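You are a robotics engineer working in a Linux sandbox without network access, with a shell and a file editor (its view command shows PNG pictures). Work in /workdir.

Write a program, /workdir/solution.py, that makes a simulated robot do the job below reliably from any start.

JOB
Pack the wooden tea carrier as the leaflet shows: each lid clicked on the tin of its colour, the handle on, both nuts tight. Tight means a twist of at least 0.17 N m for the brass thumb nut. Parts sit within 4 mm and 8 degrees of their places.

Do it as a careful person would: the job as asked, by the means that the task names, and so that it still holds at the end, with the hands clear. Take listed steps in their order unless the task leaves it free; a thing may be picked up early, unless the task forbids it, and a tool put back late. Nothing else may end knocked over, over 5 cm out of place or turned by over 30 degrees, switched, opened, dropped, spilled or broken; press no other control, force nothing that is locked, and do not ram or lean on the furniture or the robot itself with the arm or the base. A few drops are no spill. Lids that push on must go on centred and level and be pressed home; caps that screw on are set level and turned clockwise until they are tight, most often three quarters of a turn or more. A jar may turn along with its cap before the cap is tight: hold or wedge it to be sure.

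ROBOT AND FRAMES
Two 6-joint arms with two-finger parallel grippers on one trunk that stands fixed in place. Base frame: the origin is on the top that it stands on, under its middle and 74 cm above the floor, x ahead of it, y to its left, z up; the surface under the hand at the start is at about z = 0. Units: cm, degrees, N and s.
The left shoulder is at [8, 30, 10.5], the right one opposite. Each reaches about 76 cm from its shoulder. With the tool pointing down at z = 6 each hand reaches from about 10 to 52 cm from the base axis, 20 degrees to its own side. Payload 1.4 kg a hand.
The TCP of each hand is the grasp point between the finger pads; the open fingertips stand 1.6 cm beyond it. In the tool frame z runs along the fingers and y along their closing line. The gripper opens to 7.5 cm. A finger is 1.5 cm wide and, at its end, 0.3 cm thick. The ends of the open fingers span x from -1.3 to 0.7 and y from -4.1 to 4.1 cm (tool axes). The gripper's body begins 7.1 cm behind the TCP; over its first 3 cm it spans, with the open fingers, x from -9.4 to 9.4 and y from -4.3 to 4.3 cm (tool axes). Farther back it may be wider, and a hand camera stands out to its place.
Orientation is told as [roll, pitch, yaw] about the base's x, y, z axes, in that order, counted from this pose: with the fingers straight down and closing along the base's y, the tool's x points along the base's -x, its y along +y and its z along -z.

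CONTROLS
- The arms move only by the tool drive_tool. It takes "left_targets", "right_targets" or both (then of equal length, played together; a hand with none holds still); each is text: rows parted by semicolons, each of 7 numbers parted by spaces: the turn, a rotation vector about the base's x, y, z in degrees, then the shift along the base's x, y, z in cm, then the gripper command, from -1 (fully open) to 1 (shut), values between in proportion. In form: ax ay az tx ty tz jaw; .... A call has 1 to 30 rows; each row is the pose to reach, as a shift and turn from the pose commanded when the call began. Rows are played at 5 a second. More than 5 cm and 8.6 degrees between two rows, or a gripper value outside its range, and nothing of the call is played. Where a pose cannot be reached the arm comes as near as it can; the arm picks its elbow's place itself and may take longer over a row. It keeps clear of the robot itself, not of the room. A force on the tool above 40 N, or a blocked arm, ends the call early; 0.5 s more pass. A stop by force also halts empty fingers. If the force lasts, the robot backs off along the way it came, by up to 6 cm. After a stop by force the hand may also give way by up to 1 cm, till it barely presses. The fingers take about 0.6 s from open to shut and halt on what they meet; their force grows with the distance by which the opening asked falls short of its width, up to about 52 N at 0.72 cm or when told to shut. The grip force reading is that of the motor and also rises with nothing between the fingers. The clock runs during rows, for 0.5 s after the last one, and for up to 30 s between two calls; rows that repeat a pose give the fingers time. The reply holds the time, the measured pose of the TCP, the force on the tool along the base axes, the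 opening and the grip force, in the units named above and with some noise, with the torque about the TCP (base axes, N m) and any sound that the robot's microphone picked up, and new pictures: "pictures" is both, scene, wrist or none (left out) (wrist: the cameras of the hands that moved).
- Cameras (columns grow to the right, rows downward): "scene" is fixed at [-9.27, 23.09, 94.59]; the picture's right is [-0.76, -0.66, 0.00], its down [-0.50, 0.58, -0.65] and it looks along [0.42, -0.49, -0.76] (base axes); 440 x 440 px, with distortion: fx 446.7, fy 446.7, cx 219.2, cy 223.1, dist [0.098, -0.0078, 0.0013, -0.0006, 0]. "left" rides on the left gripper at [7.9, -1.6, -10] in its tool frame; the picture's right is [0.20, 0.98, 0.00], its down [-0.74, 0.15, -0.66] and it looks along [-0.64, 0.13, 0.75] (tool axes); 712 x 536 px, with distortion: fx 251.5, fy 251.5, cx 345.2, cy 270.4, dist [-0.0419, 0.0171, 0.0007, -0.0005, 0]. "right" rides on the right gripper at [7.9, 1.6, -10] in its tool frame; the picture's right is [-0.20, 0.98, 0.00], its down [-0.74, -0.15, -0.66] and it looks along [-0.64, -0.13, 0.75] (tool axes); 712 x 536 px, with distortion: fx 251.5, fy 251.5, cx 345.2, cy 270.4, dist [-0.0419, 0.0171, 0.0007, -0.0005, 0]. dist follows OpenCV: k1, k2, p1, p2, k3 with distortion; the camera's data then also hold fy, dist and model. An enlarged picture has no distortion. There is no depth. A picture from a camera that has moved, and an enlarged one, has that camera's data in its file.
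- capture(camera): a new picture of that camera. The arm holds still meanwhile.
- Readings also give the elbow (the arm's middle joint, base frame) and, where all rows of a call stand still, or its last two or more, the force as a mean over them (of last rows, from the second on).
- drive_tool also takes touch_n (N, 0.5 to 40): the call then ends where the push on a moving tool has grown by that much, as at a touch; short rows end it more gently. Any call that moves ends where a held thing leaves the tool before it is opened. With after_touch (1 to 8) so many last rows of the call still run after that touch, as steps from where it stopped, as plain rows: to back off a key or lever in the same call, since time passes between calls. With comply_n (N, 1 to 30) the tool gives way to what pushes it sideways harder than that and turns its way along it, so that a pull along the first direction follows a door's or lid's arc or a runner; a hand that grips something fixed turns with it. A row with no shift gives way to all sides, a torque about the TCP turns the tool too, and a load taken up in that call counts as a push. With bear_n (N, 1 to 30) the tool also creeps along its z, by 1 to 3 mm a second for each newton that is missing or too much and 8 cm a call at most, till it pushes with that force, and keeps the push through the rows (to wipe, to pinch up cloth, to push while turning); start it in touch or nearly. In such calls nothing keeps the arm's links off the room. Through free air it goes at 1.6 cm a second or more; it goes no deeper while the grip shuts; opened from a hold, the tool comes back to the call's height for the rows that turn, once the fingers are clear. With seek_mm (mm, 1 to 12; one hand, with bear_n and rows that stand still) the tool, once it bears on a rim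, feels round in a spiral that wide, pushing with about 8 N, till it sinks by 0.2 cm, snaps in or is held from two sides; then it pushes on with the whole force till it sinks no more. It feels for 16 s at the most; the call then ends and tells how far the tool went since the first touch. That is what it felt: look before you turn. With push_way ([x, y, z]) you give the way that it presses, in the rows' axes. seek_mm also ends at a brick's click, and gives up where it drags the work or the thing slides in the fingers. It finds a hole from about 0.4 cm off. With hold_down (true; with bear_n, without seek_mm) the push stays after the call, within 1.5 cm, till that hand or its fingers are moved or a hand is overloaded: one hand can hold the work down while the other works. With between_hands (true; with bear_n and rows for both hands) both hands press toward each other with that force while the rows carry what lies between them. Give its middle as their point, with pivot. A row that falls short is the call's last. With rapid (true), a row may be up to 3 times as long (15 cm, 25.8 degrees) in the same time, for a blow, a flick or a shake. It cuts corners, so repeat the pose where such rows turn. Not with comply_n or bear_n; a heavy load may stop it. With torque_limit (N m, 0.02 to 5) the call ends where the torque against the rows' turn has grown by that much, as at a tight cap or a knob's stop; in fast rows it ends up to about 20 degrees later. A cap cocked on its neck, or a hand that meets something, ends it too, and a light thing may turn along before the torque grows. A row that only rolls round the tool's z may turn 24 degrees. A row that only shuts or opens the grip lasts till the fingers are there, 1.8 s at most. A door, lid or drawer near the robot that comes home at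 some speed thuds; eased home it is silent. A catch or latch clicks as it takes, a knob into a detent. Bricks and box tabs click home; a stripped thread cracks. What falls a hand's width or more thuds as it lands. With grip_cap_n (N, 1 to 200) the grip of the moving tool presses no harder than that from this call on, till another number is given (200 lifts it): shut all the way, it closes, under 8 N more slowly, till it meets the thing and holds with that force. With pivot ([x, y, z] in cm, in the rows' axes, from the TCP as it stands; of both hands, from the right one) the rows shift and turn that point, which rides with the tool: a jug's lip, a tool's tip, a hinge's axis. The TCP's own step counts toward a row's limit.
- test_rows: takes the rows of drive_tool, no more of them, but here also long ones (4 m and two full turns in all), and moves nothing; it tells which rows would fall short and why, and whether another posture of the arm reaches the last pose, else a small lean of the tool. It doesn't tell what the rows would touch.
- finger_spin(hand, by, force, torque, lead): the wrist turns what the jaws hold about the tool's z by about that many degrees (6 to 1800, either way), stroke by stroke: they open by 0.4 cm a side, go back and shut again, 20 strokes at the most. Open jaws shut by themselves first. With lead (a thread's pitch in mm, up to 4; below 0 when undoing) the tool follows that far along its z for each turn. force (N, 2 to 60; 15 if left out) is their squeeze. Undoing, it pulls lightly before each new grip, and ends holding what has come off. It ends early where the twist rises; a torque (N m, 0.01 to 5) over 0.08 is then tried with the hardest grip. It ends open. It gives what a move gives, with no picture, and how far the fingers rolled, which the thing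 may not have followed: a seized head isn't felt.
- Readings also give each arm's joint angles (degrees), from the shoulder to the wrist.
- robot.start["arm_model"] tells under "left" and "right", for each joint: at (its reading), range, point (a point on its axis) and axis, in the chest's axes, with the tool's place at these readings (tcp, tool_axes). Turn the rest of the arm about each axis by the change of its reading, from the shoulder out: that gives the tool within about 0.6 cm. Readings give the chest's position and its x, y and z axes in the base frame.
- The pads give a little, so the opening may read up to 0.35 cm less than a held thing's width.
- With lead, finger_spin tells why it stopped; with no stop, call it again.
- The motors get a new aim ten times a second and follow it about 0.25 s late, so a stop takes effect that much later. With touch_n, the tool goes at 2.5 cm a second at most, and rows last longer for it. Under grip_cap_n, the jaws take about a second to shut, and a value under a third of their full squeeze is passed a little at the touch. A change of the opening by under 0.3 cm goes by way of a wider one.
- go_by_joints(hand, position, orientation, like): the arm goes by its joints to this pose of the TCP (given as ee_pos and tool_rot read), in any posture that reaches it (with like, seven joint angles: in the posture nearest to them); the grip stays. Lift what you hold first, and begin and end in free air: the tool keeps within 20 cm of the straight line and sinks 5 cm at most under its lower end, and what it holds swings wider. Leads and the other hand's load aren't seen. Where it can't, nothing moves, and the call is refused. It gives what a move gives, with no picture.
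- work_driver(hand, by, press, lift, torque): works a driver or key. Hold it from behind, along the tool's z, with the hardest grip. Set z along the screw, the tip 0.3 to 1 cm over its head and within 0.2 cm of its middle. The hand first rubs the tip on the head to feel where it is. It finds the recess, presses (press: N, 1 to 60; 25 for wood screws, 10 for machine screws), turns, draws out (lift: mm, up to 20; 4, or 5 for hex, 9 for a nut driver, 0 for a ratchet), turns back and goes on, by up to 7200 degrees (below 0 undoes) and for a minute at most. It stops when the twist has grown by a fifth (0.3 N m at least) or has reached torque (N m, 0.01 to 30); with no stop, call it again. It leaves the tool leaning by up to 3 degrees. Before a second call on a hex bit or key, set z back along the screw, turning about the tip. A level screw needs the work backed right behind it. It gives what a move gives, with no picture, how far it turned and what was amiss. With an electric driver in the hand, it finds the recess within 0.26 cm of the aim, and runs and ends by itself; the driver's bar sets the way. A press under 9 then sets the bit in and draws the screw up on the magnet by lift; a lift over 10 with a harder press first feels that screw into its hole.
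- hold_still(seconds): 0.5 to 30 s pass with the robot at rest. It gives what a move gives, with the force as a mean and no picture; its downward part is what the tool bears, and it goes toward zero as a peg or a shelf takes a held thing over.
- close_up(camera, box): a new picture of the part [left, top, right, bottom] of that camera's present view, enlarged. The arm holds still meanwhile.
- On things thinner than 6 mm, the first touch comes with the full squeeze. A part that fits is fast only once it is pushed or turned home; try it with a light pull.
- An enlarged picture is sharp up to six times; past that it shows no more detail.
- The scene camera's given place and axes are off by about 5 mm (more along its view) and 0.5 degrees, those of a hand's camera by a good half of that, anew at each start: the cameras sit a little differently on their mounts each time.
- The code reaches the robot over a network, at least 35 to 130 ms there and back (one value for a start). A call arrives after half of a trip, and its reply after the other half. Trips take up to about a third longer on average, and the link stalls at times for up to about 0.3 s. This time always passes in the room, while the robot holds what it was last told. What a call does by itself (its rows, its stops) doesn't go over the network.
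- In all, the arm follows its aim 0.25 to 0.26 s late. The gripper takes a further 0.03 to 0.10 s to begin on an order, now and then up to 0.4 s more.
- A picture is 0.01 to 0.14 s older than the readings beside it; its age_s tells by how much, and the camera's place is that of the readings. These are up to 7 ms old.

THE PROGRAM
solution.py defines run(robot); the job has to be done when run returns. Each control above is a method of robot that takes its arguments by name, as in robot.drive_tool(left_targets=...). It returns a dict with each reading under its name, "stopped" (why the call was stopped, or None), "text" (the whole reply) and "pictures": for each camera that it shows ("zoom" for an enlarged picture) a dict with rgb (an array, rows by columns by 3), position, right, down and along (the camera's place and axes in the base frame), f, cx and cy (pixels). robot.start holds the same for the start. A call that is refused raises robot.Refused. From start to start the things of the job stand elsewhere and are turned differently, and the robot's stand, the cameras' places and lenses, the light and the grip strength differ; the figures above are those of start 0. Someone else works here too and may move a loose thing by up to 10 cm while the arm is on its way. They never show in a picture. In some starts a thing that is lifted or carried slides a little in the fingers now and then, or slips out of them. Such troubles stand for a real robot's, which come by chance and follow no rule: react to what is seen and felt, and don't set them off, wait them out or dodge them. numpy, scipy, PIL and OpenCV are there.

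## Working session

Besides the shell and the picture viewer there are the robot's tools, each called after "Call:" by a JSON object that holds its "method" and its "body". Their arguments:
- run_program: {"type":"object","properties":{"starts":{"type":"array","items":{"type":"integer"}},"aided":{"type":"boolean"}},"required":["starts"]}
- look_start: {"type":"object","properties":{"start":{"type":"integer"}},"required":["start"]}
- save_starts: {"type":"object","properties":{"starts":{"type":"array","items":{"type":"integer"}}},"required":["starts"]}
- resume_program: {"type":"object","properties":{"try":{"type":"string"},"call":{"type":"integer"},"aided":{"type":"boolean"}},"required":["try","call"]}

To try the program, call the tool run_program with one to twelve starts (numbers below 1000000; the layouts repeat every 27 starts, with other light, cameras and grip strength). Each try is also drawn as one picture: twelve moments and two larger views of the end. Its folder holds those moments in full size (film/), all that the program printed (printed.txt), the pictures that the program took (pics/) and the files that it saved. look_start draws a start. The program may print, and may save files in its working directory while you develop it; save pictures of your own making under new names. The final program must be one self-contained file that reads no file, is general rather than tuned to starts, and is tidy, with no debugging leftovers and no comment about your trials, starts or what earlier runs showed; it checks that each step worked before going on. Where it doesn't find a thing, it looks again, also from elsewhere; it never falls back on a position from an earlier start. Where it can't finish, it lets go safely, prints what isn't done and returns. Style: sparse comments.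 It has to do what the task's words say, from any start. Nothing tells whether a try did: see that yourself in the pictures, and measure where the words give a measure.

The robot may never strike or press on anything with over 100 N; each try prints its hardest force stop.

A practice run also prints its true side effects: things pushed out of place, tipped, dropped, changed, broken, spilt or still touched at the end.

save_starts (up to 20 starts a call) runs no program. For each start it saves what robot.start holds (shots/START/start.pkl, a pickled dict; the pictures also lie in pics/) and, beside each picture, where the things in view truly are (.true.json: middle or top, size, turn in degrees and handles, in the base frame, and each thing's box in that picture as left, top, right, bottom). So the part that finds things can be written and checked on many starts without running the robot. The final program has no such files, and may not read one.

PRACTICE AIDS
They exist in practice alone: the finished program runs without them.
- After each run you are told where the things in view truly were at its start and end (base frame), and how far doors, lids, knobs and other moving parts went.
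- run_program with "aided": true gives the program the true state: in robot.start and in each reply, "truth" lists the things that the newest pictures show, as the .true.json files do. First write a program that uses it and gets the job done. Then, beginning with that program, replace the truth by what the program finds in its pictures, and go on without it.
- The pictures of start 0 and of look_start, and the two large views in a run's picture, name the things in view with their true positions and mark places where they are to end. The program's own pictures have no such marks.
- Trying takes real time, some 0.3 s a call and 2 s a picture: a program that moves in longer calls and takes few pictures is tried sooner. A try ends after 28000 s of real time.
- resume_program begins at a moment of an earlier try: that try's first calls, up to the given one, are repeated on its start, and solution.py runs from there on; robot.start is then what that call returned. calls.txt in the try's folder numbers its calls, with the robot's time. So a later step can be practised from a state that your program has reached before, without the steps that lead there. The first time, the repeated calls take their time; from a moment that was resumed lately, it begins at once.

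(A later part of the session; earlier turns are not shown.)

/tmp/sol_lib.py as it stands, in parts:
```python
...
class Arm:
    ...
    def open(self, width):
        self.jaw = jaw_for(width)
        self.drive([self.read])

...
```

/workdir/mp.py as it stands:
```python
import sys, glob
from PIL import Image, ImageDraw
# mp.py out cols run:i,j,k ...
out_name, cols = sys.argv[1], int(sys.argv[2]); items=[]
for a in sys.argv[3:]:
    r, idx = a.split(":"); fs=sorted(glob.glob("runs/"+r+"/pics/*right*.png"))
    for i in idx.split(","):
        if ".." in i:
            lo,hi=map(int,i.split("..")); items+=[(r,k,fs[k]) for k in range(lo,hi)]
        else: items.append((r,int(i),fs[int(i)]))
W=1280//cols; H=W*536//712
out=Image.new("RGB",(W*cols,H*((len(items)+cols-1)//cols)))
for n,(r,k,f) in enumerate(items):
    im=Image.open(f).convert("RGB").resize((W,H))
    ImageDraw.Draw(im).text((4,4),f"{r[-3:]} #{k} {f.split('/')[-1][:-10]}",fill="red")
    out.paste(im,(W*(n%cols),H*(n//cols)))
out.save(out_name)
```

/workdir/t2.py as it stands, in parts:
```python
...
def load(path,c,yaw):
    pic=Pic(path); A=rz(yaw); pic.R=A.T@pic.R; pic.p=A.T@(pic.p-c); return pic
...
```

Call:
{"method": "run_program", "body": {"starts": [290,291,292,293,294,295,296,311,314]}}

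```text
start 290: the program ran to its end; ended at 1396 s after 691 calls; force stops 0; side effects: none; picture: runs/040_start290/film.png
truly, at the start (base frame, cm): wooden tea carrier middle [22.6, -24.0, 6.5], turned -89.0 degrees; tea glass middle [36.1, -11.8, 3.8], turned 1.0 degrees; tea glass middle [43.5, -16.3, 3.8], turned 158.0 degrees; tea glass middle [52.5, -18.7, 3.8], turned 115.0 degrees; tea glass middle [43.5, -35.8, 3.8], turned -172.0 degrees; tea glass middle [52.9, -30.5, 3.8], turned -60.0 degrees; tea glass middle [36.9, -27.8, 3.8], turned 70.0 degrees; red tin middle [53.2, -53.2, 2.9], turned 142.0 degrees; blue tin middle [22.0, -61.6, 2.9], turned 56.0 degrees; green tin middle [35.4, -41.4, 2.9], turned -5.0 degrees; yellow tin middle [16.3, -51.2, 2.9], turned 106.0 degrees; tea infuser middle [55.0, -9.8, 3.9], turned 50.0 degrees; wooden handle bar middle [28.5, -5.0, 0.7], turned 0.0 degrees; red lid middle [53.3, -44.7, 0.6], turned -100.0 degrees; blue lid middle [34.1, -60.4, 0.6], turned 163.0 degrees; green lid middle [43.9, -51.8, 0.6], turned 134.0 degrees
truly, at the end (base frame, cm): wooden tea carrier middle [24.2, -24.0, 6.5], turned -84.0 degrees; tea glass middle [19.5, -18.1, 4.6], turned 88.0 degrees; tea glass middle [28.3, -23.6, 4.6], turned 147.0 degrees; tea glass middle [26.9, -11.2, 4.6], turned -97.0 degrees; tea glass middle [18.8, -11.9, 4.6], turned -61.0 degrees; tea glass middle [27.6, -17.2, 4.6], turned 163.0 degrees; tea glass middle [20.1, -24.4, 4.6], turned 91.0 degrees; red tin middle [20.8, -30.5, 3.7], turned 134.0 degrees; blue tin middle [28.9, -29.7, 3.7], turned 159.0 degrees; green tin middle [21.4, -36.6, 3.7], turned -55.0 degrees; yellow tin middle [29.5, -35.8, 3.7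], turned 141.0 degrees; tea infuser middle [23.8, -20.8, 4.7], turned -103.0 degrees; wooden handle bar middle [24.2, -23.9, 11.4], turned 96.0 degrees; red lid middle [20.8, -30.5, 6.4], turned -34.0 degrees; blue lid middle [28.9, -29.7, 6.4], turned -87.0 degrees; green lid middle [21.4, -36.6, 6.4], turned 71.0 degrees
the glass isn't where it was
a nut is tight at 0.37 N m
a nut is tight at 0.45 N m
the carrier is packed

start 291: the program ran to its end; ended at 1361 s after 763 calls; force stops 0; side effects: none; picture: runs/040_start291/film.png
truly, at the start (base frame, cm): wooden tea carrier middle [22.1, -25.0, 6.5], turned -89.0 degrees; tea glass middle [53.3, -13.2, 3.8], turned 56.0 degrees; tea glass middle [44.1, -14.0, 3.8], turned -135.0 degrees; tea glass middle [32.4, -50.7, 3.8], turned -130.0 degrees; tea glass middle [54.4, -25.3, 3.8], turned -113.0 degrees; tea glass middle [45.2, -2.1, 3.8], turned 58.0 degrees; tea glass middle [54.9, -38.5, 3.8], turned 62.0 degrees; red tin middle [28.4, -62.6, 2.9], turned -76.0 degrees; blue tin middle [19.2, -50.8, 2.9], turned 13.0 degrees; green tin middle [39.1, -64.2, 2.9], turned 118.0 degrees; yellow tin middle [52.6, -54.6, 2.9], turned -43.0 degrees; tea infuser middle [35.2, -22.7, 3.9], turned 75.0 degrees; wooden handle bar middle [26.9, -3.9, 0.7], turned -2.0 degrees; red lid middle [46.4, -42.5, 0.6], turned 107.0 degrees; blue lid middle [35.7, -14.9, 0.6], turned 160.0 degrees; green lid middle [2.2, -51.7, 0.6], turned -23.0 degrees
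truly, at the end (base frame, cm): wooden tea carrier middle [23.5, -25.0, 6.5], turned -86.0 degrees; tea glass middle [26.6, -12.4, 4.6], turned -133.0 degrees; tea glass middle [18.9, -19.2, 4.6], turned -100.0 degrees; tea glass middle [19.4, -25.4, 4.6], turned -72.0 degrees; tea glass middle [27.5, -24.8, 4.6], turned 109.0 degrees; tea glass middle [18.5, -12.9, 4.6], turned 105.0 degrees; tea glass middle [27.0, -18.6, 4.6], turned -38.0 degrees; red tin middle [19.9, -31.6, 3.7], turned 35.0 degrees; blue tin middle [28.1, -30.9, 3.7], turned 169.0 degrees; green tin middle [20.4, -37.6, 3.7], turned -13.0 degrees; yellow tin middle [28.6, -37.0, 3.7], turned 51.0 degrees; tea infuser middle [23.3, -22.0, 4.7], turned 50.0 degrees; wooden handle bar middle [23.5, -25.1, 11.4], turned 94.0 degrees; red lid middle [19.9, -31.6, 6.4], turned 75.0 degrees; blue lid middle [28.1, -30.9, 6.4], turned -135.0 degrees; green lid middle [20.4, -37.6, 6.4], turned -11.0 degrees
the glass isn't where it was
a nut is tight at 0.42 N m
a nut is tight at 0.38 N m
the carrier is packed

start 292: the program ran to its end; ended at 1385 s after 758 calls; force stops 0; side effects: none; picture: runs/040_start292/film.png
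truly, at the start (base frame, cm): wooden tea carrier middle [22.9, -25.6, 6.5], turned -81.0 degrees; tea glass middle [38.2, -16.0, 3.8], turned 14.0 degrees; tea glass middle [45.4, -5.9, 3.8], turned -157.0 degrees; tea glass middle [53.7, -48.3, 3.8], turned 86.0 degrees; tea glass middle [51.5, -20.5, 3.8], turned -5.0 degrees; tea glass middle [52.6, -33.0, 3.8], turned 21.0 degrees; tea glass middle [54.0, -5.6, 3.8], turned 17.0 degrees; red tin middle [15.3, -52.7, 2.9], turned -144.0 degrees; blue tin middle [38.1, -28.3, 2.9], turned 116.0 degrees; green tin middle [41.8, -40.9, 2.9], turned 47.0 degrees; yellow tin middle [7.4, -60.3, 2.9], turned 103.0 degrees; tea infuser middle [46.3, -32.5, 3.9], turned -17.0 degrees; wooden handle bar middle [26.5, -4.6, 0.7], turned -1.0 degrees; red lid middle [26.3, -66.5, 0.6], turned -35.0 degrees; blue lid middle [38.0, -54.4, 0.6], turned 127.0 degrees; green lid middle [37.4, -68.4, 0.6], turned -125.0 degrees
truly, at the end (base frame, cm): wooden tea carrier middle [23.1, -25.7, 6.5], turned -81.0 degrees; tea glass middle [19.0, -26.5, 4.6], turned 15.0 degrees; tea glass middle [18.2, -20.3, 4.6], turned 122.0 degrees; tea glass middle [26.2, -19.1, 4.6], turned 58.0 degrees; tea glass middle [17.2, -14.2, 4.6], turned -19.0 degrees; tea glass middle [27.1, -25.2, 4.6], turned 14.0 degrees; tea glass middle [25.2, -13.0, 4.6], turned 25.0 degrees; red tin middle [20.0, -32.5, 3.7], turned 15.0 degrees; blue tin middle [28.0, -31.3, 3.7], turned -153.0 degrees; green tin middle [20.9, -38.7, 3.7], turned -20.0 degrees; yellow tin middle [28.9, -37.4, 3.7], turned 146.0 degrees; tea infuser middle [22.5, -22.6, 4.7], turned -45.0 degrees; wooden handle bar middle [23.1, -25.8, 11.4], turned 98.0 degrees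; red lid middle [20.0, -32.5, 6.4], turned 10.0 degrees; blue lid middle [28.0, -31.3, 6.4], turned -105.0 degrees; green lid middle [20.9, -38.7, 6.4], turned 78.0 degrees
the red tin isn't where it was
a nut is tight at 0.39 N m
a nut is tight at 0.39 N m
the carrier is packed

start 293: the program ran to its end; ended at 1385 s after 738 calls; force stops 0; side effects: none; picture: runs/040_start293/film.png
truly, at the start (base frame, cm): wooden tea carrier middle [26.8, -28.9, 6.5], turned -91.0 degrees; tea glass middle [40.8, -31.8, 3.8], turned -25.0 degrees; tea glass middle [50.7, -7.5, 3.8], turned -30.0 degrees; tea glass middle [28.5, -4.2, 3.8], turned -59.0 degrees; tea glass middle [54.2, -21.6, 3.8], turned -103.0 degrees; tea glass middle [42.9, -42.7, 3.8], turned -92.0 degrees; tea glass middle [53.2, -42.9, 3.8], turned -7.0 degrees; red tin middle [17.5, -67.9, 2.9], turned 162.0 degrees; blue tin middle [26.2, -55.3, 2.9], turned -110.0 degrees; green tin middle [8.6, -42.8, 2.9], turned -133.0 degrees; yellow tin middle [9.6, -65.4, 2.9], turned 148.0 degrees; tea infuser middle [53.4, -34.7, 3.9], turned -43.0 degrees; wooden handle bar middle [33.5, -10.0, 0.7], turned 0.0 degrees; red lid middle [54.4, -64.3, 0.6], turned 161.0 degrees; blue lid middle [45.3, -54.6, 0.6], turned -17.0 degrees; green lid middle [37.2, -68.2, 0.6], turned -84.0 degrees
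truly, at the end (base frame, cm): wooden tea carrier middle [27.1, -28.9, 6.5], turned -92.0 degrees; tea glass middle [23.3, -22.6, 4.6], turned 26.0 degrees; tea glass middle [31.7, -16.8, 4.6], turned 22.0 degrees; tea glass middle [23.1, -28.8, 4.6], turned -91.0 degrees; tea glass middle [31.5, -23.0, 4.6], turned 127.0 degrees; tea glass middle [23.5, -16.4, 4.6], turned 33.0 degrees; tea glass middle [31.2, -29.1, 4.6], turned -129.0 degrees; red tin middle [22.7, -35.0, 3.7], turned -103.0 degrees; blue tin middle [30.9, -35.3, 3.7], turned 30.0 degrees; green tin middle [22.5, -41.2, 3.7], turned -127.0 degrees; yellow tin middle [30.7, -41.5, 3.7], turned -170.0 degrees; tea infuser middle [27.1, -25.7, 4.7], turned -158.0 degrees; wooden handle bar middle [27.0, -29.0, 11.4], turned 88.0 degrees; red lid middle [22.7, -35.0, 6.4], turned 115.0 degrees; blue lid middle [30.9, -35.3, 6.4], turned 123.0 degrees; green lid middle [22.5, -41.2, 6.4], turned 139.0 degrees
the glass has swung in the fingers
the glass isn't where it was
a nut is tight at 0.39 N m
a nut is tight at 0.42 N m
the carrier is packed

start 294: the program ran to its end; ended at 1468 s after 1002 calls; force stops 0; side effects: none; picture: runs/040_start294/film.png
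truly, at the start (base frame, cm): wooden tea carrier middle [22.8, -35.0, 6.5], turned -90.0 degrees; tea glass middle [50.9, -9.5, 3.8], turned -153.0 degrees; tea glass middle [35.5, -27.4, 3.8], turned 165.0 degrees; tea glass middle [51.0, -34.1, 3.8], turned -21.0 degrees; tea glass middle [47.9, -26.4, 3.8], turned -11.0 degrees; tea glass middle [48.3, -49.9, 3.8], turned 101.0 degrees; tea glass middle [51.1, -42.2, 3.8], turned 74.0 degrees; red tin middle [6.5, -55.2, 2.9], turned -89.0 degrees; blue tin middle [23.7, -58.1, 2.9], turned 178.0 degrees; green tin middle [38.4, -59.1, 2.9], turned -132.0 degrees; yellow tin middle [11.7, -73.2, 2.9], turned -99.0 degrees; tea infuser middle [42.4, -43.7, 3.9], turned 56.0 degrees; wooden handle bar middle [31.4, -15.2, 0.7], turned -2.0 degrees; red lid middle [38.5, -35.6, 0.6], turned 35.0 degrees; blue lid middle [43.6, -71.1, 0.6], turned 71.0 degrees; green lid middle [27.8, -75.8, 0.6], turned -83.0 degrees
truly, at the end (base frame, cm): wooden tea carrier middle [22.8, -35.0, 6.5], turned -90.0 degrees; tea glass middle [26.9, -22.6, 4.6], turned 13.0 degrees; tea glass middle [18.7, -28.8, 4.6], turned -143.0 degrees; tea glass middle [18.7, -22.5, 4.6], turned -13.0 degrees; tea glass middle [18.6, -35.1, 4.6], turned 161.0 degrees; tea glass middle [26.9, -28.8, 4.6], turned -109.0 degrees; tea glass middle [26.8, -35.0, 4.6], turned 149.0 degrees; red tin middle [18.8, -41.3, 3.7], turned -51.0 degrees; blue tin middle [26.9, -41.2, 3.7], turned -32.0 degrees; green tin middle [18.7, -47.5, 3.7], turned -129.0 degrees; yellow tin middle [26.9, -47.4, 3.7], turned -121.0 degrees; tea infuser middle [22.4, -31.9, 4.8], turned 69.0 degrees; wooden handle bar middle [23.8, -37.2, 8.8], turned -81.0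 degrees; red lid middle [18.8, -41.3, 6.4], turned 42.0 degrees; blue lid middle [26.9, -41.2, 6.4], turned -6.0 degrees; green lid middle [18.7, -47.5, 6.4], turned 0.0 degrees
the green tin slipped out
the handle doesn't sit in its place
the handle doesn't sit in its place
the handle doesn't sit in its place
the handle doesn't sit in its place
the handle doesn't sit in its place
the handle doesn't sit in its place
the handle doesn't sit in its place
too many tries have failed
not done: handle, nut, nut

start 295: the program ran to its end; ended at 1500 s after 842 calls; force stops 0; side effects: none; picture: runs/040_start295/film.png
truly, at the start (base frame, cm): wooden tea carrier middle [22.7, -34.0, 6.5], turned -93.0 degrees; tea glass middle [35.8, -21.5, 3.8], turned -91.0 degrees; tea glass middle [38.6, -9.0, 3.8], turned 76.0 degrees; tea glass middle [45.5, -24.1, 3.8], turned 14.0 degrees; tea glass middle [49.2, -11.5, 3.8], turned 29.0 degrees; tea glass middle [41.4, -37.8, 3.8], turned -50.0 degrees; tea glass middle [52.5, -32.4, 3.8], turned 38.0 degrees; red tin middle [45.3, -62.3, 2.9], turned 86.0 degrees; blue tin middle [5.3, -46.3, 2.9], turned 24.0 degrees; green tin middle [30.7, -60.4, 2.9], turned 47.0 degrees; yellow tin middle [15.3, -57.9, 2.9], turned -50.0 degrees; tea infuser middle [34.0, -32.3, 3.9], turned -164.0 degrees; wooden handle bar middle [28.5, -15.0, 0.7], turned 0.0 degrees; red lid middle [31.5, -71.0, 0.6], turned -167.0 degrees; blue lid middle [46.6, -51.3, 0.6], turned 0.0 degrees; green lid middle [48.1, -74.4, 0.6], turned -110.0 degrees
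truly, at the end (base frame, cm): wooden tea carrier middle [23.0, -34.3, 6.5], turned -93.0 degrees; tea glass middle [19.2, -27.8, 4.6], turned -56.0 degrees; tea glass middle [19.5, -21.7, 4.6], turned 136.0 degrees; tea glass middle [27.3, -28.3, 4.6], turned -34.0 degrees; tea glass middle [27.8, -22.1, 4.6], turned 55.0 degrees; tea glass middle [19.0, -34.2, 4.6], turned -176.0 degrees; tea glass middle [27.1, -34.5, 4.6], turned -10.0 degrees; red tin middle [18.5, -40.3, 3.7], turned 67.0 degrees; blue tin middle [26.7, -40.8, 3.7], turned -133.0 degrees; green tin middle [18.3, -46.3, 3.7], turned 6.0 degrees; yellow tin middle [26.4, -46.8, 3.7], turned -32.0 degrees; tea infuser middle [23.1, -31.2, 4.7], turned 132.0 degrees; wooden handle bar middle [22.9, -34.4, 11.4], turned 87.0 degrees; red lid middle [18.5, -40.3, 6.4], turned -171.0 degrees; blue lid middle [26.7, -40.8, 6.4], turned 35.0 degrees; green lid middle [18.3, -46.3, 6.4], turned -143.0 degrees
the glass isn't where it was
a nut is tight at 0.40 N m
the nut slipped out
a nut is tight at 0.40 N m
the carrier is packed

start 296: the program ran to its end; ended at 1309 s after 729 calls; force stops 0; side effects: none; picture: runs/040_start296/film.png
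truly, at the start (base frame, cm): wooden tea carrier middle [24.0, -35.5, 6.5], turned -90.0 degrees; tea glass middle [11.4, -40.6, 3.8], turned 129.0 degrees; tea glass middle [37.6, -27.7, 3.8], turned -1.0 degrees; tea glass middle [41.3, -37.2, 3.8], turned 23.0 degrees; tea glass middle [53.1, -22.7, 3.8], turned 68.0 degrees; tea glass middle [43.4, -13.3, 3.8], turned -93.0 degrees; tea glass middle [53.2, -52.9, 3.8], turned -104.0 degrees; red tin middle [21.6, -68.5, 2.9], turned -37.0 degrees; blue tin middle [5.1, -49.3, 2.9], turned 164.0 degrees; green tin middle [36.2, -45.7, 2.9], turned -151.0 degrees; yellow tin middle [1.7, -59.9, 2.9], turned -149.0 degrees; tea infuser middle [49.5, -38.7, 3.9], turned 107.0 degrees; wooden handle bar middle [28.1, -14.8, 0.7], turned -10.0 degrees; red lid middle [35.5, -74.8, 0.6], turned 172.0 degrees; blue lid middle [45.5, -51.6, 0.6], turned 163.0 degrees; green lid middle [55.7, -67.7, 0.6], turned 123.0 degrees
truly, at the end (base frame, cm): wooden tea carrier middle [24.1, -35.5, 6.5], turned -91.0 degrees; tea glass middle [20.2, -29.2, 4.6], turned -157.0 degrees; tea glass middle [19.8, -35.5, 4.6], turned -130.0 degrees; tea glass middle [20.1, -22.9, 4.6], turned 135.0 degrees; tea glass middle [28.1, -35.6, 4.6], turned -114.0 degrees; tea glass middle [28.3, -29.5, 4.6], turned -147.0 degrees; tea glass middle [28.5, -23.1, 4.6], turned -38.0 degrees; red tin middle [19.8, -41.6, 3.7], turned -23.0 degrees; blue tin middle [27.9, -41.8, 3.7], turned -17.0 degrees; green tin middle [19.7, -47.8, 3.7], turned 141.0 degrees; yellow tin middle [28.0, -48.1, 3.7], turned -98.0 degrees; tea infuser middle [24.0, -32.4, 4.7], turned 23.0 degrees; wooden handle bar middle [24.0, -35.5, 11.4], turned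 -91.0 degrees; red lid middle [19.8, -41.6, 6.4], turned -159.0 degrees; blue lid middle [27.9, -41.8, 6.4], turned -40.0 degrees; green lid middle [19.7, -47.8, 6.4], turned 69.0 degrees
a nut is tight at 0.38 N m
a nut is tight at 0.39 N m
the carrier is packed

start 311: the program ran to its end; ended at 1303 s after 677 calls; force stops 0; side effects: none; picture: runs/040_start311/film.png
truly, at the start (base frame, cm): wooden tea carrier middle [20.9, -15.4, 6.5], turned 86.0 degrees; tea glass middle [57.2, -21.8, 3.8], turned -4.0 degrees; tea glass middle [57.4, 6.2, 3.8], turned -44.0 degrees; tea glass middle [40.3, -21.7, 3.8], turned 63.0 degrees; tea glass middle [52.1, -1.8, 3.8], turned 5.0 degrees; tea glass middle [51.5, -10.0, 3.8], turned -119.0 degrees; tea glass middle [50.0, -34.6, 3.8], turned -118.0 degrees; red tin middle [31.0, -57.1, 2.9], turned 145.0 degrees; blue tin middle [54.5, -59.0, 2.9], turned 25.0 degrees; green tin middle [29.9, -37.6, 2.9], turned 140.0 degrees; tea infuser middle [42.8, -39.9, 3.9], turned 39.0 degrees; wooden handle bar middle [40.1, -5.9, 0.7], turned 118.0 degrees; red lid middle [53.8, -48.9, 0.6], turned 123.0 degrees; blue lid middle [11.6, -53.2, 0.6], turned 132.0 degrees; green lid middle [44.6, -59.4, 0.6], turned 67.0 degrees; yellow lid middle [41.9, -30.2, 0.6], turned 4.0 degrees
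truly, at the end (base frame, cm): wooden tea carrier middle [23.3, -15.5, 6.5], turned 94.0 degrees; tea glass middle [28.1, -27.7, 4.6], turned -143.0 degrees; tea glass middle [27.4, -15.3, 4.6], turned -63.0 degrees; tea glass middle [19.9, -28.2, 4.6], turned 87.0 degrees; tea glass middle [27.7, -21.5, 4.6], turned 31.0 degrees; tea glass middle [19.2, -15.9, 4.6], turned 87.0 degrees; tea glass middle [19.5, -22.1, 4.6], turned -32.0 degrees; red tin middle [26.9, -9.2, 3.7], turned -47.0 degrees; blue tin middle [18.8, -9.6, 3.7], turned 124.0 degrees; green tin middle [26.7, -3.0, 3.7], turned -141.0 degrees; yellow tin middle [18.4, -3.5, 3.7], turned -4.0 degrees; tea infuser middle [23.4, -18.7, 4.7], turned 125.0 degrees; wooden handle bar middle [23.3, -15.6, 11.4], turned 93.0 degrees; red lid middle [26.9, -9.2, 6.4], turned 164.0 degrees; blue lid middle [18.8, -9.6, 6.4], turned -98.0 degrees; green lid middle [26.7, -3.0, 6.4], turned 101.0 degrees
a nut is tight at 0.37 N m
a nut is tight at 0.37 N m
the carrier is packed

start 314: the program ran to its end; ended at 1352 s after 780 calls; force stops 0; side effects: none; picture: runs/040_start314/film.png
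truly, at the start (base frame, cm): wooden tea carrier middle [29.0, -30.5, 6.5], turned -90.0 degrees; tea glass middle [57.5, -33.7, 3.8], turned -90.0 degrees; tea glass middle [53.5, -20.8, 3.8], turned 7.0 degrees; tea glass middle [31.3, -51.9, 3.8], turned 27.0 degrees; tea glass middle [38.4, -4.6, 3.8], turned 3.0 degrees; tea glass middle [47.4, -29.8, 3.8], turned 117.0 degrees; tea glass middle [56.9, -56.4, 3.8], turned -86.0 degrees; red tin middle [42.2, -40.6, 2.9], turned 163.0 degrees; blue tin middle [30.8, -69.1, 2.9], turned 109.0 degrees; green tin middle [49.5, -45.9, 2.9], turned 100.0 degrees; yellow tin middle [23.4, -69.3, 2.9], turned 94.0 degrees; tea infuser middle [56.0, -40.3, 3.9], turned 75.0 degrees; wooden handle bar middle [29.5, -10.7, 0.7], turned 4.0 degrees; red lid middle [39.7, -72.0, 0.6], turned -121.0 degrees; blue lid middle [44.8, -54.6, 0.6], turned 27.0 degrees; green lid middle [23.3, -56.6, 0.6], turned 87.0 degrees
truly, at the end (base frame, cm): wooden tea carrier middle [29.0, -30.6, 6.5], turned -90.0 degrees; tea glass middle [33.2, -24.5, 4.6], turned -151.0 degrees; tea glass middle [33.2, -30.6, 4.6], turned -16.0 degrees; tea glass middle [25.0, -30.5, 4.6], turned 80.0 degrees; tea glass middle [24.8, -24.5, 4.6], turned 11.0 degrees; tea glass middle [24.8, -18.1, 4.6], turned -131.0 degrees; tea glass middle [33.1, -18.2, 4.6], turned 33.0 degrees; red tin middle [24.7, -36.8, 3.7], turned -85.0 degrees; blue tin middle [32.9, -36.8, 3.7], turned -131.0 degrees; green tin middle [24.8, -43.1, 3.7], turned -43.0 degrees; yellow tin middle [32.9, -42.9, 3.7], turned 71.0 degrees; tea infuser middle [29.0, -27.4, 4.7], turned 179.0 degrees; wooden handle bar middle [28.9, -30.6, 11.4], turned 90.0 degrees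; red lid middle [24.7, -36.8, 6.4], turned -99.0 degrees; blue lid middle [32.9, -36.8, 6.4], turned 102.0 degrees; green lid middle [24.8, -43.1, 6.4], turned 43.0 degrees
a nut is tight at 0.37 N m
a nut is tight at 0.40 N m
the carrier is packed
```

```bash
cd /workdir; ls runs/040_start294/pics/*right.png | wc -l; python3 - <<'E'
import glob,json
fs=sorted(glob.glob('runs/040_start294/pics/*right.json'),key=lambda f:int(f.split('/')[-1].split('_')[0]))
print(len(fs)); print(' '.join(f"{i}:{f.split('/')[-1].split('_')[0]}" for i,f in enumerate(fs) if i>95 and i<160))
E
sed -i 's/fs=sorted(glob.glob("runs\/"+r+"\/pics\/\*right\*.png"))/fs=sorted(glob.glob("runs\/"+r+"\/pics\/*right*.png"),key=lambda f:int(f.split("\/")[-1].split("_")[0]))/' mp.py; python3 mp.py v/a.png 5 040_start294:110..140
```

```text
349
349
96:456 97:458 98:460 99:469 100:471 101:480 102:482 103:484 104:490 105:494 106:507 107:509 108:511 109:519 110:521 111:538 112:540 113:542 114:550 115:553 116:562 117:565 118:567 119:569 120:571 121:573 122:575 123:578 124:581 125:583 126:585 127:587 128:589 129:591 130:593 131:595 132:597 133:599 134:601 135:603 136:605 137:607 138:609 139:611 140:614 141:616 142:618 143:620 144:623 145:625 146:627 147:630 148:632 149:634 150:636 151:638 152:641 153:643 154:645 155:647 156:650 157:652 158:654 159:656
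```

View /workdir/v/a.png

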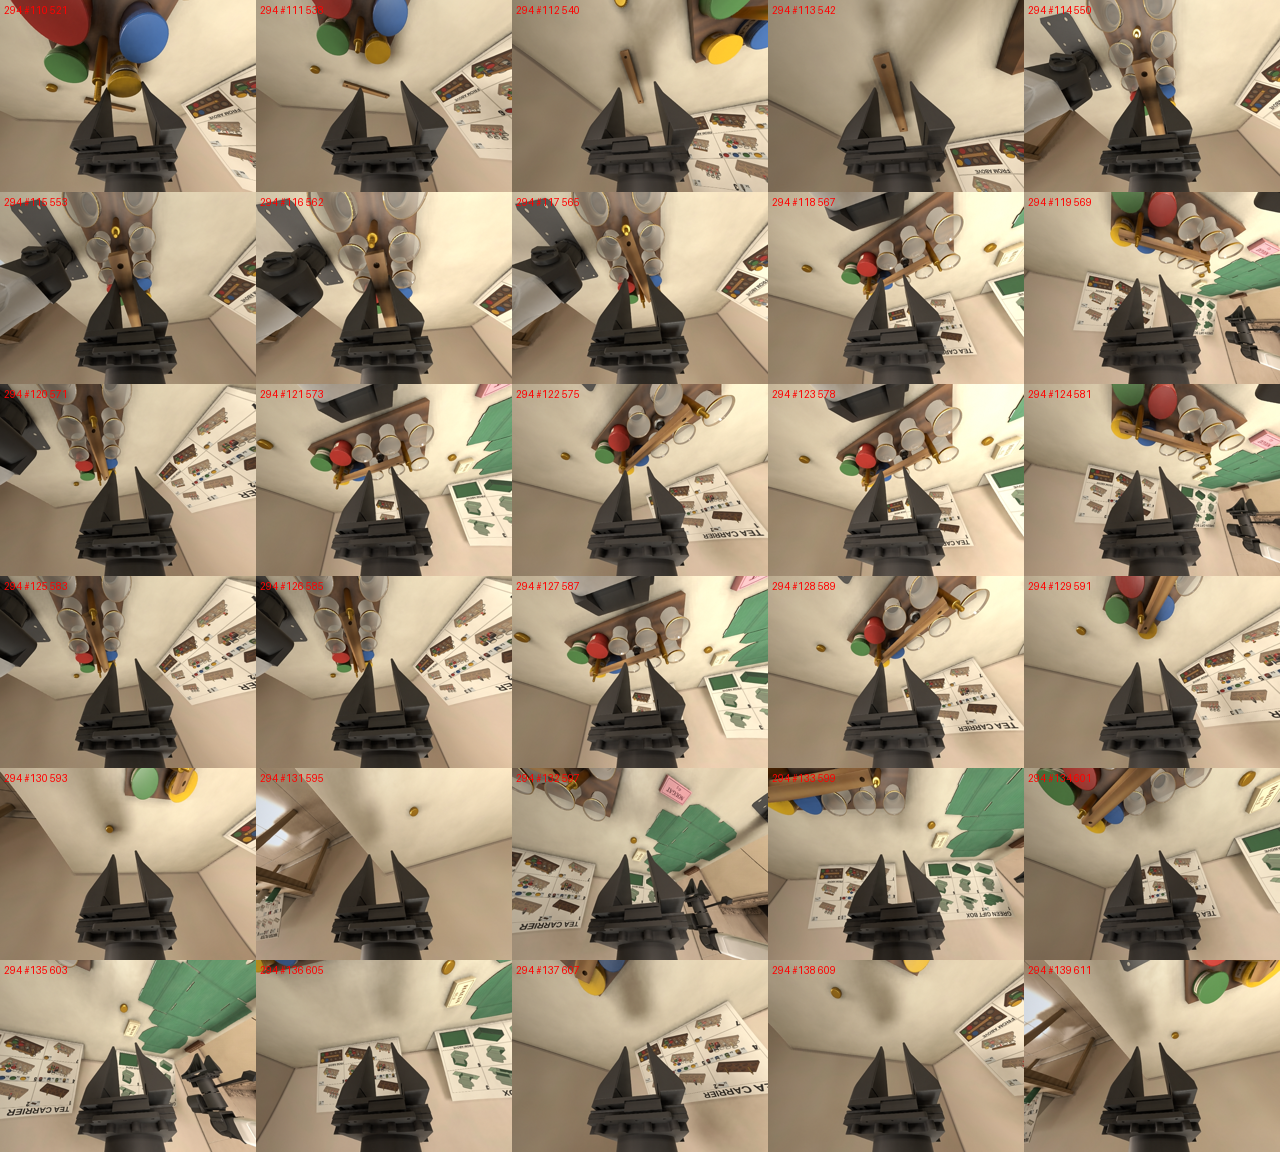

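```bash
cd /workdir && python3 - <<'E'
import glob,json
for r in ('040_start296','040_start295'):
    fs=sorted(glob.glob(f'runs/{r}/pics/*right.json'),key=lambda f:int(f.split('/')[-1].split('_')[0]))
    print(r,[(i,json.load(open(f))['position']) for i,f in enumerate(fs) if 104<i<128 and json.load(open(f))['position'][2]<27][:14])
fs=sorted(glob.glob(f'runs/040_start294/pics/*right.json'),key=lambda f:int(f.split('/')[-1].split('_')[0]))
print([(i,json.load(open(f))['position']) for i,f in enumerate(fs) if 111<i<118])
E
python3 mp.py v/a.png 2 040_start294:113,114,115,116
```

```text
040_start296 [(105, [26.26, -49.61, 26.75]), (106, [32.62, -46.08, 26.41]), (107, [40.65, -54.2, 14.67]), (108, [27.19, -39.61, 26.75]), (109, [26.01, -39.92, 19.53]), (110, [26.07, -39.74, 26.82]), (111, [17.56, -58.77, 26.68]), (112, [17.46, -59.56, 14.84]), (113, [25.92, -24.83, 26.68]), (114, [26.14, -24.84, 26.03]), (115, [26.16, -24.8, 22.96]), (116, [25.76, -24.61, 26.7]), (117, [28.55, -32.86, 26.79]), (118, [28.64, -32.73, 14.68])]
040_start295 [(105, [22.75, -38.96, 20.0]), (106, [22.8, -38.4, 26.75]), (107, [29.9, -49.84, 26.52]), (108, [39.88, -55.1, 14.81]), (109, [22.99, -47.53, 26.54]), (110, [23.08, -47.67, 19.81]), (111, [22.74, -47.87, 26.42]), (112, [38.52, -53.42, 20.88]), (113, [42.57, -56.22, 9.86]), (114, [7.77, -50.67, 21.81]), (115, [6.88, -52.15, 9.69]), (116, [16.01, -49.26, 26.87]), (117, [16.2, -50.01, 15.24]), (119, [25.61, -38.3, 19.62])]
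[(112, [14.1, -58.52, 26.36]), (113, [16.77, -63.62, 15.0]), (114, [23.4, -23.94, 26.86]), (115, [23.4, -22.17, 25.54]), (116, [23.72, -22.27, 22.27]), (117, [22.98, -22.03, 26.02])]
```

View /workdir/v/a.png

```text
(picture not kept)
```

```bash
cd /workdir && cat src/b_view.py | sed -n 60,203p; sed -n 83,132p src/c_shapes.py; grep -n -A22 "def guess_board" src/*.py | cut -d- -f3- | head -50
```

```text
    def shows(self, P, border=3):
        uv = self.project(P)
        inside = ((uv > border) & (uv < self.size - 1 - border)).all(-1)
        return inside & (self.sample(self.hand_mask(), uv) < 0.5)

    def find_edges(self, P, tangent, sign, reach):
        """For each model point the nearby picture edge: offset along the normal, the normal, the contrast."""
        uv = self.project(P)
        along = unit(self.project(P + 0.02 * tangent) - uv)
        normal = np.c_[-along[:, 1], along[:, 0]]
        step = max(0.5, reach / 10)
        s = np.arange(-reach - 2 * step, reach + 2.01 * step, step)
        image = self.smooth if step <= 0.8 else cv2.GaussianBlur(self.smooth, (0, 0), 0.7 * step)
        line = uv[:, None] + s[None, :, None] * normal[:, None]
        left, middle, right = (self.sample(image, line + k * along[:, None]) for k in (-1.2, 0, 1.2))
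        profile = (left + middle + right) / 3
        change = profile[:, 2:] - profile[:, :-2]
        grey = change @ np.float32([0.4, 0.4, 0.2])
        colour = norm(change - grey[..., None])
        slope = np.where(sign[:, None] == 0, np.hypot(grey, 0.8 * colour), grey * sign[:, None])
        level = profile[:, 2:-2].mean(-1) + 25
        peak = (slope[:, 1:-1] >= slope[:, :-2]) & (slope[:, 1:-1] >= slope[:, 2:])
        peak &= norm(right - left)[:, 2:-2] / 2.4 < 0.6 * norm(change)[:, 1:-1] / (2 * step)
        contrast = np.where(peak, slope[:, 1:-1], 0) / level
        score = np.sqrt(np.maximum(contrast, 0)) * np.exp(-0.5 * (s[2:-2] / (0.8 * reach)) ** 2)
        rows, i = np.arange(len(P)), score.argmax(1)
        a, b, c = slope[rows, i], slope[rows, i + 1], slope[rows, i + 2]
        offset = s[i + 2] + step * np.clip(0.5 * (a - c) / np.minimum(a - 2 * b + c, -1e-6), -1, 1)
        return offset, normal, contrast[rows, i]

    def plane(self, grid, z):
        """The picture as seen straight down on the level z, and where that is valid."""
        uv = cv2.resize(self.project(grid.knots + z * Z).astype(np.float32), grid.size, interpolation=cv2.INTER_LINEAR)
        valid = cv2.remap(1 - self.hand_mask(), uv, None, cv2.INTER_NEAREST)
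        return cv2.remap(self.smooth, uv, None, cv2.INTER_LINEAR, borderMode=cv2.BORDER_REPLICATE), valid

    def table_colour(self):
        if self.white is None:
            image, valid = self.plane(Grid(self.eye[:2] - 35, self.eye[:2] + 35, 1.0), 0)
            self.white = np.percentile(image[valid > 0] if valid.any() else self.smooth.reshape(-1, 3), 70, axis=0) + 3
        return self.white

    def logs(self, P):
        """Log colours at the points, against the table's."""
        return np.log((self.sample(self.smooth, self.project(P)) + 3) / self.table_colour())


class Grid:
    def __init__(self, low, high, cell):
        self.low, self.cell = np.array(low, float), cell
        count = np.ceil((high - self.low) / (4 * cell)).astype(int)
        self.size = tuple(4 * count)
        self.knots = self.at(np.stack(np.meshgrid(*map(np.arange, count)), -1) * 4 + 1.5)
        self.points = self.at(np.stack(np.meshgrid(*map(np.arange, self.size)), -1))

    def at(self, index):
        return np.concatenate([self.low + self.cell * index, 0 * index[..., :1]], -1)

    def lookup(self, values, P):
        index = np.clip(((P[..., :2] - self.low) / self.cell).round().astype(int), 0, np.array(self.size) - 1)
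        return values[index[..., 1], index[..., 0]]

    def offsets(self, radius):
        n = int(radius / self.cell) + 1
        return np.stack(np.meshgrid(*[np.arange(-n, n + 1) * self.cell] * 2), -1)


def convolve(image, kernel):
    return cv2.filter2D(np.float32(image), -1, np.float32(kernel), borderType=cv2.BORDER_CONSTANT)


def camera_pose(picture):
    u, _, v = np.linalg.svd(np.array([picture["right"], picture["down"], picture["along"]]).T)
    return pose(picture["position"], u @ v)


class Fit:
    """Fits the edges of a shape to pictures, from a first pose and its covariance."""

    def __init__(self, views, shape, start, cov, reach, blockers=(), seed=None):
        self.pose = start if seed is None else seed
        prior = np.linalg.inv(cov)
        self.info = np.zeros((6, 6))
        while True:
            finest = True
            rows = []
            for view in views:
                scale = view.f / norm(self.pose[:3, 3] - view.eye)
                least = 1.6 + view.f / 600
                finest &= reach * scale <= least
                rows.append(self.measure(view, shape, max(least, reach * scale), blockers))
            J, offset, weight, scale, found = (np.concatenate(r) for r in zip(*rows))
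            self.expected = len(found)
            if found.sum() < 8:
                self.support, self.count = 0.0, 0
                break
            gap, step = difference(self.pose, start), np.zeros(6)
            for shrink in (1.0, 0.7, 0.5, 0.35, 0.35):
                miss = (offset - J @ step) / (shrink * scale)
                w = found * weight / (1 + miss ** 2) ** 2 / (0.5 * scale) ** 2 * min(1.0, 150 / found.sum())
                self.info = J.T @ (w[:, None] * J)
                step = np.linalg.solve(self.info + prior, J.T @ (w * offset) - prior @ gap)
            self.pose = nudged(self.pose, step)
            good = found & (abs(offset - J @ step) < 0.45 * scale)
            self.count, self.support = good.sum(), (good * weight).sum() / weight.sum()
            if finest and (reach < 0.02 or abs(J @ step).mean() < 0.15):
                break
            reach *= 0.62
        self.cov = np.linalg.inv(self.info + prior)
        gap = difference(self.pose, start)
        self.surprise = np.sqrt(gap @ prior @ gap)

    def measure(self, view, shape, reach, blockers):
        P, tangent, sign, weight = shape.edges(apply(inverse(self.pose), view.eye))
        P, tangent = apply(self.pose, P), tangent @ self.pose[:3, :3].T
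        keep = view.shows(P) & ~hidden(P, view.eye, blockers) if len(P) else []
        if np.sum(keep) == 0:
            return np.zeros((0, 6)), np.zeros(0), np.zeros(0), np.zeros(0), np.zeros(0, bool)
        P, tangent, sign, weight = P[keep], tangent[keep], sign[keep], weight[keep]
        offset, normal, contrast = view.find_edges(P, tangent, sign, reach)
        uv = view.project(P)
        G = np.stack([((view.project(P + 0.01 * e) - uv) * normal).sum(1) * 100 for e in (X, Y, Z)], 1)
        J = np.c_[G, np.radians(np.cross(P - self.pose[:3, 3], G))]
        return J, offset, weight, np.full(len(P), reach), contrast > 0.012


def hidden(P, eye, blockers):
    out = np.zeros(len(P), bool)
    for shape, T in blockers:
        back = inverse(T)
        out |= shape.hides(apply(back, P), apply(back, eye), 0.12)
    return out


def spread(*sigmas):
    return np.diag(np.square(np.array(sigmas, float)))


def edge_set(parts):
    parts = [(P, np.broadcast_to(t, P.shape), np.full(len(P), s), np.full(len(P), w)) for P, t, s, w in parts]
    return tuple(np.concatenate(column) for column in zip(*parts))


class Board:
    """A rectangular board with round pockets (x, y, r); shade is 1 if it is darker than all around it, else 0."""

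    def __init__(self, length, width, height, pockets, floor, shade):
        self.half, self.height = np.array([length / 2, width / 2]), height
        self.pockets, self.floor, self.shade = np.array(pockets), floor, shade
        self.radius = self.reach = norm(self.half)

    def settled(self, T):
        return carrier_pose([*T[:2, 3], heading(T[:3, 0])]) if abs(T[2, 3]) < 0.5 and tilt(T) < 4 else T

    def hides(self, P, eye, margin):
        out = np.zeros(len(P), bool)
        for z in (0, self.height / 2, self.height):
            share = (z - P[:, 2:]) / (eye[2] - P[:, 2:])
            out |= (share[:, 0] > 0.004) & (abs(P[:, :2] + share * (eye - P)[:, :2]) < self.half + margin).all(1)
        return out

    def edges(self, eye):
        parts, top = [], self.height * Z
        corners = np.c_[np.array([[1, 1], [-1, 1], [-1, -1], [1, -1]]) * self.half, np.zeros(4)]
        for a, b in zip(corners, np.roll(corners, -1, 0)):
            along = unit(b - a)
            facing = (eye - a) @ np.cross(along, Z) / eye[2]
            if facing < 0:
                parts.append((line_points(a, b) + top, along, self.shade, 1.0))
            elif facing > 0.2:
                parts += [(line_points(a, b) + top, along, -self.shade, 0.3),
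                          (line_points(a, b), along, self.shade, 0.1 if self.shade else 0.6)]
        for x, y, r in self.pockets:
            u = ring(int(20 * r) + 16)
            rim, tangent = [x, y, self.height] + r * u, np.cross(Z, u)
            ray = rim - eye
            facing = (ray * u).sum(1) / -ray[:, 2]
            seen = (facing > 0.2) | (self.floor == 0)
            parts.append((rim[seen], tangent[seen], 1, 1.0))
            foot = rim - (self.height - self.floor) * Z
            through = foot + (eye - foot) * (self.height - self.floor) / (eye[2] - self.floor)
            seen = (facing > 0.25) & (norm(through[:, :2] - [x, y]) < r - 0.3)
            parts.append((foot[seen], tangent[seen], -1, 0.5))
        return edge_set(parts)

    def distance(self, P):
        flat = corner_gap(abs(P[..., 0]) - self.half[0], abs(P[..., 1]) - self.half[1])
        return corner_gap(flat, np.maximum(-P[..., 2], P[..., 2] - self.height))

    def skin(self):
        return box_points((*-self.half, 0), (*self.half, self.height), 0.8)


src/d_cal.py:82:def guess_board(views, board, is_wood, others=()):
    """The place (x, y, yaw up to a half turn) where a wooden rectangle fits the views best."""
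    grid = Grid(*TABLE, 0.5)
    total, seen = 0, 0
    for view in views:
        image, valid = view.plane(grid, board.height)
        wood = is_wood(*np.moveaxis((image + 3) / view.table_colour(), -1, 0))
        total, seen = total + valid * np.where(wood, 1.0, -1.0), seen + valid
    evidence = total / np.maximum(seen, 1)
    for shape, T in others:
        evidence[shape.distance(apply(inverse(T), grid.points + Z)) < 0.5] = -1
    offsets, best = grid.offsets(norm(board.half) + 2), (-np.inf,)
    for yaw in range(0, 180, 3):
        gap = (abs(offsets @ turn(2, yaw)[:2, :2]) - board.half).max(-1)
        score = convolve(evidence, np.where(gap < 0, 1.0, -0.5 * (gap < 2)))
        best = max(best, (score.max(), *grid.points.reshape(-1, 3)[score.argmax(), :2], yaw))
    return np.array(best[1:], float)


def dark_wood(r, g, b):
    return (g < 0.55) & (r > 1.02 * g) & (r < 2.2 * g) & (b > 0.55 * g)
```

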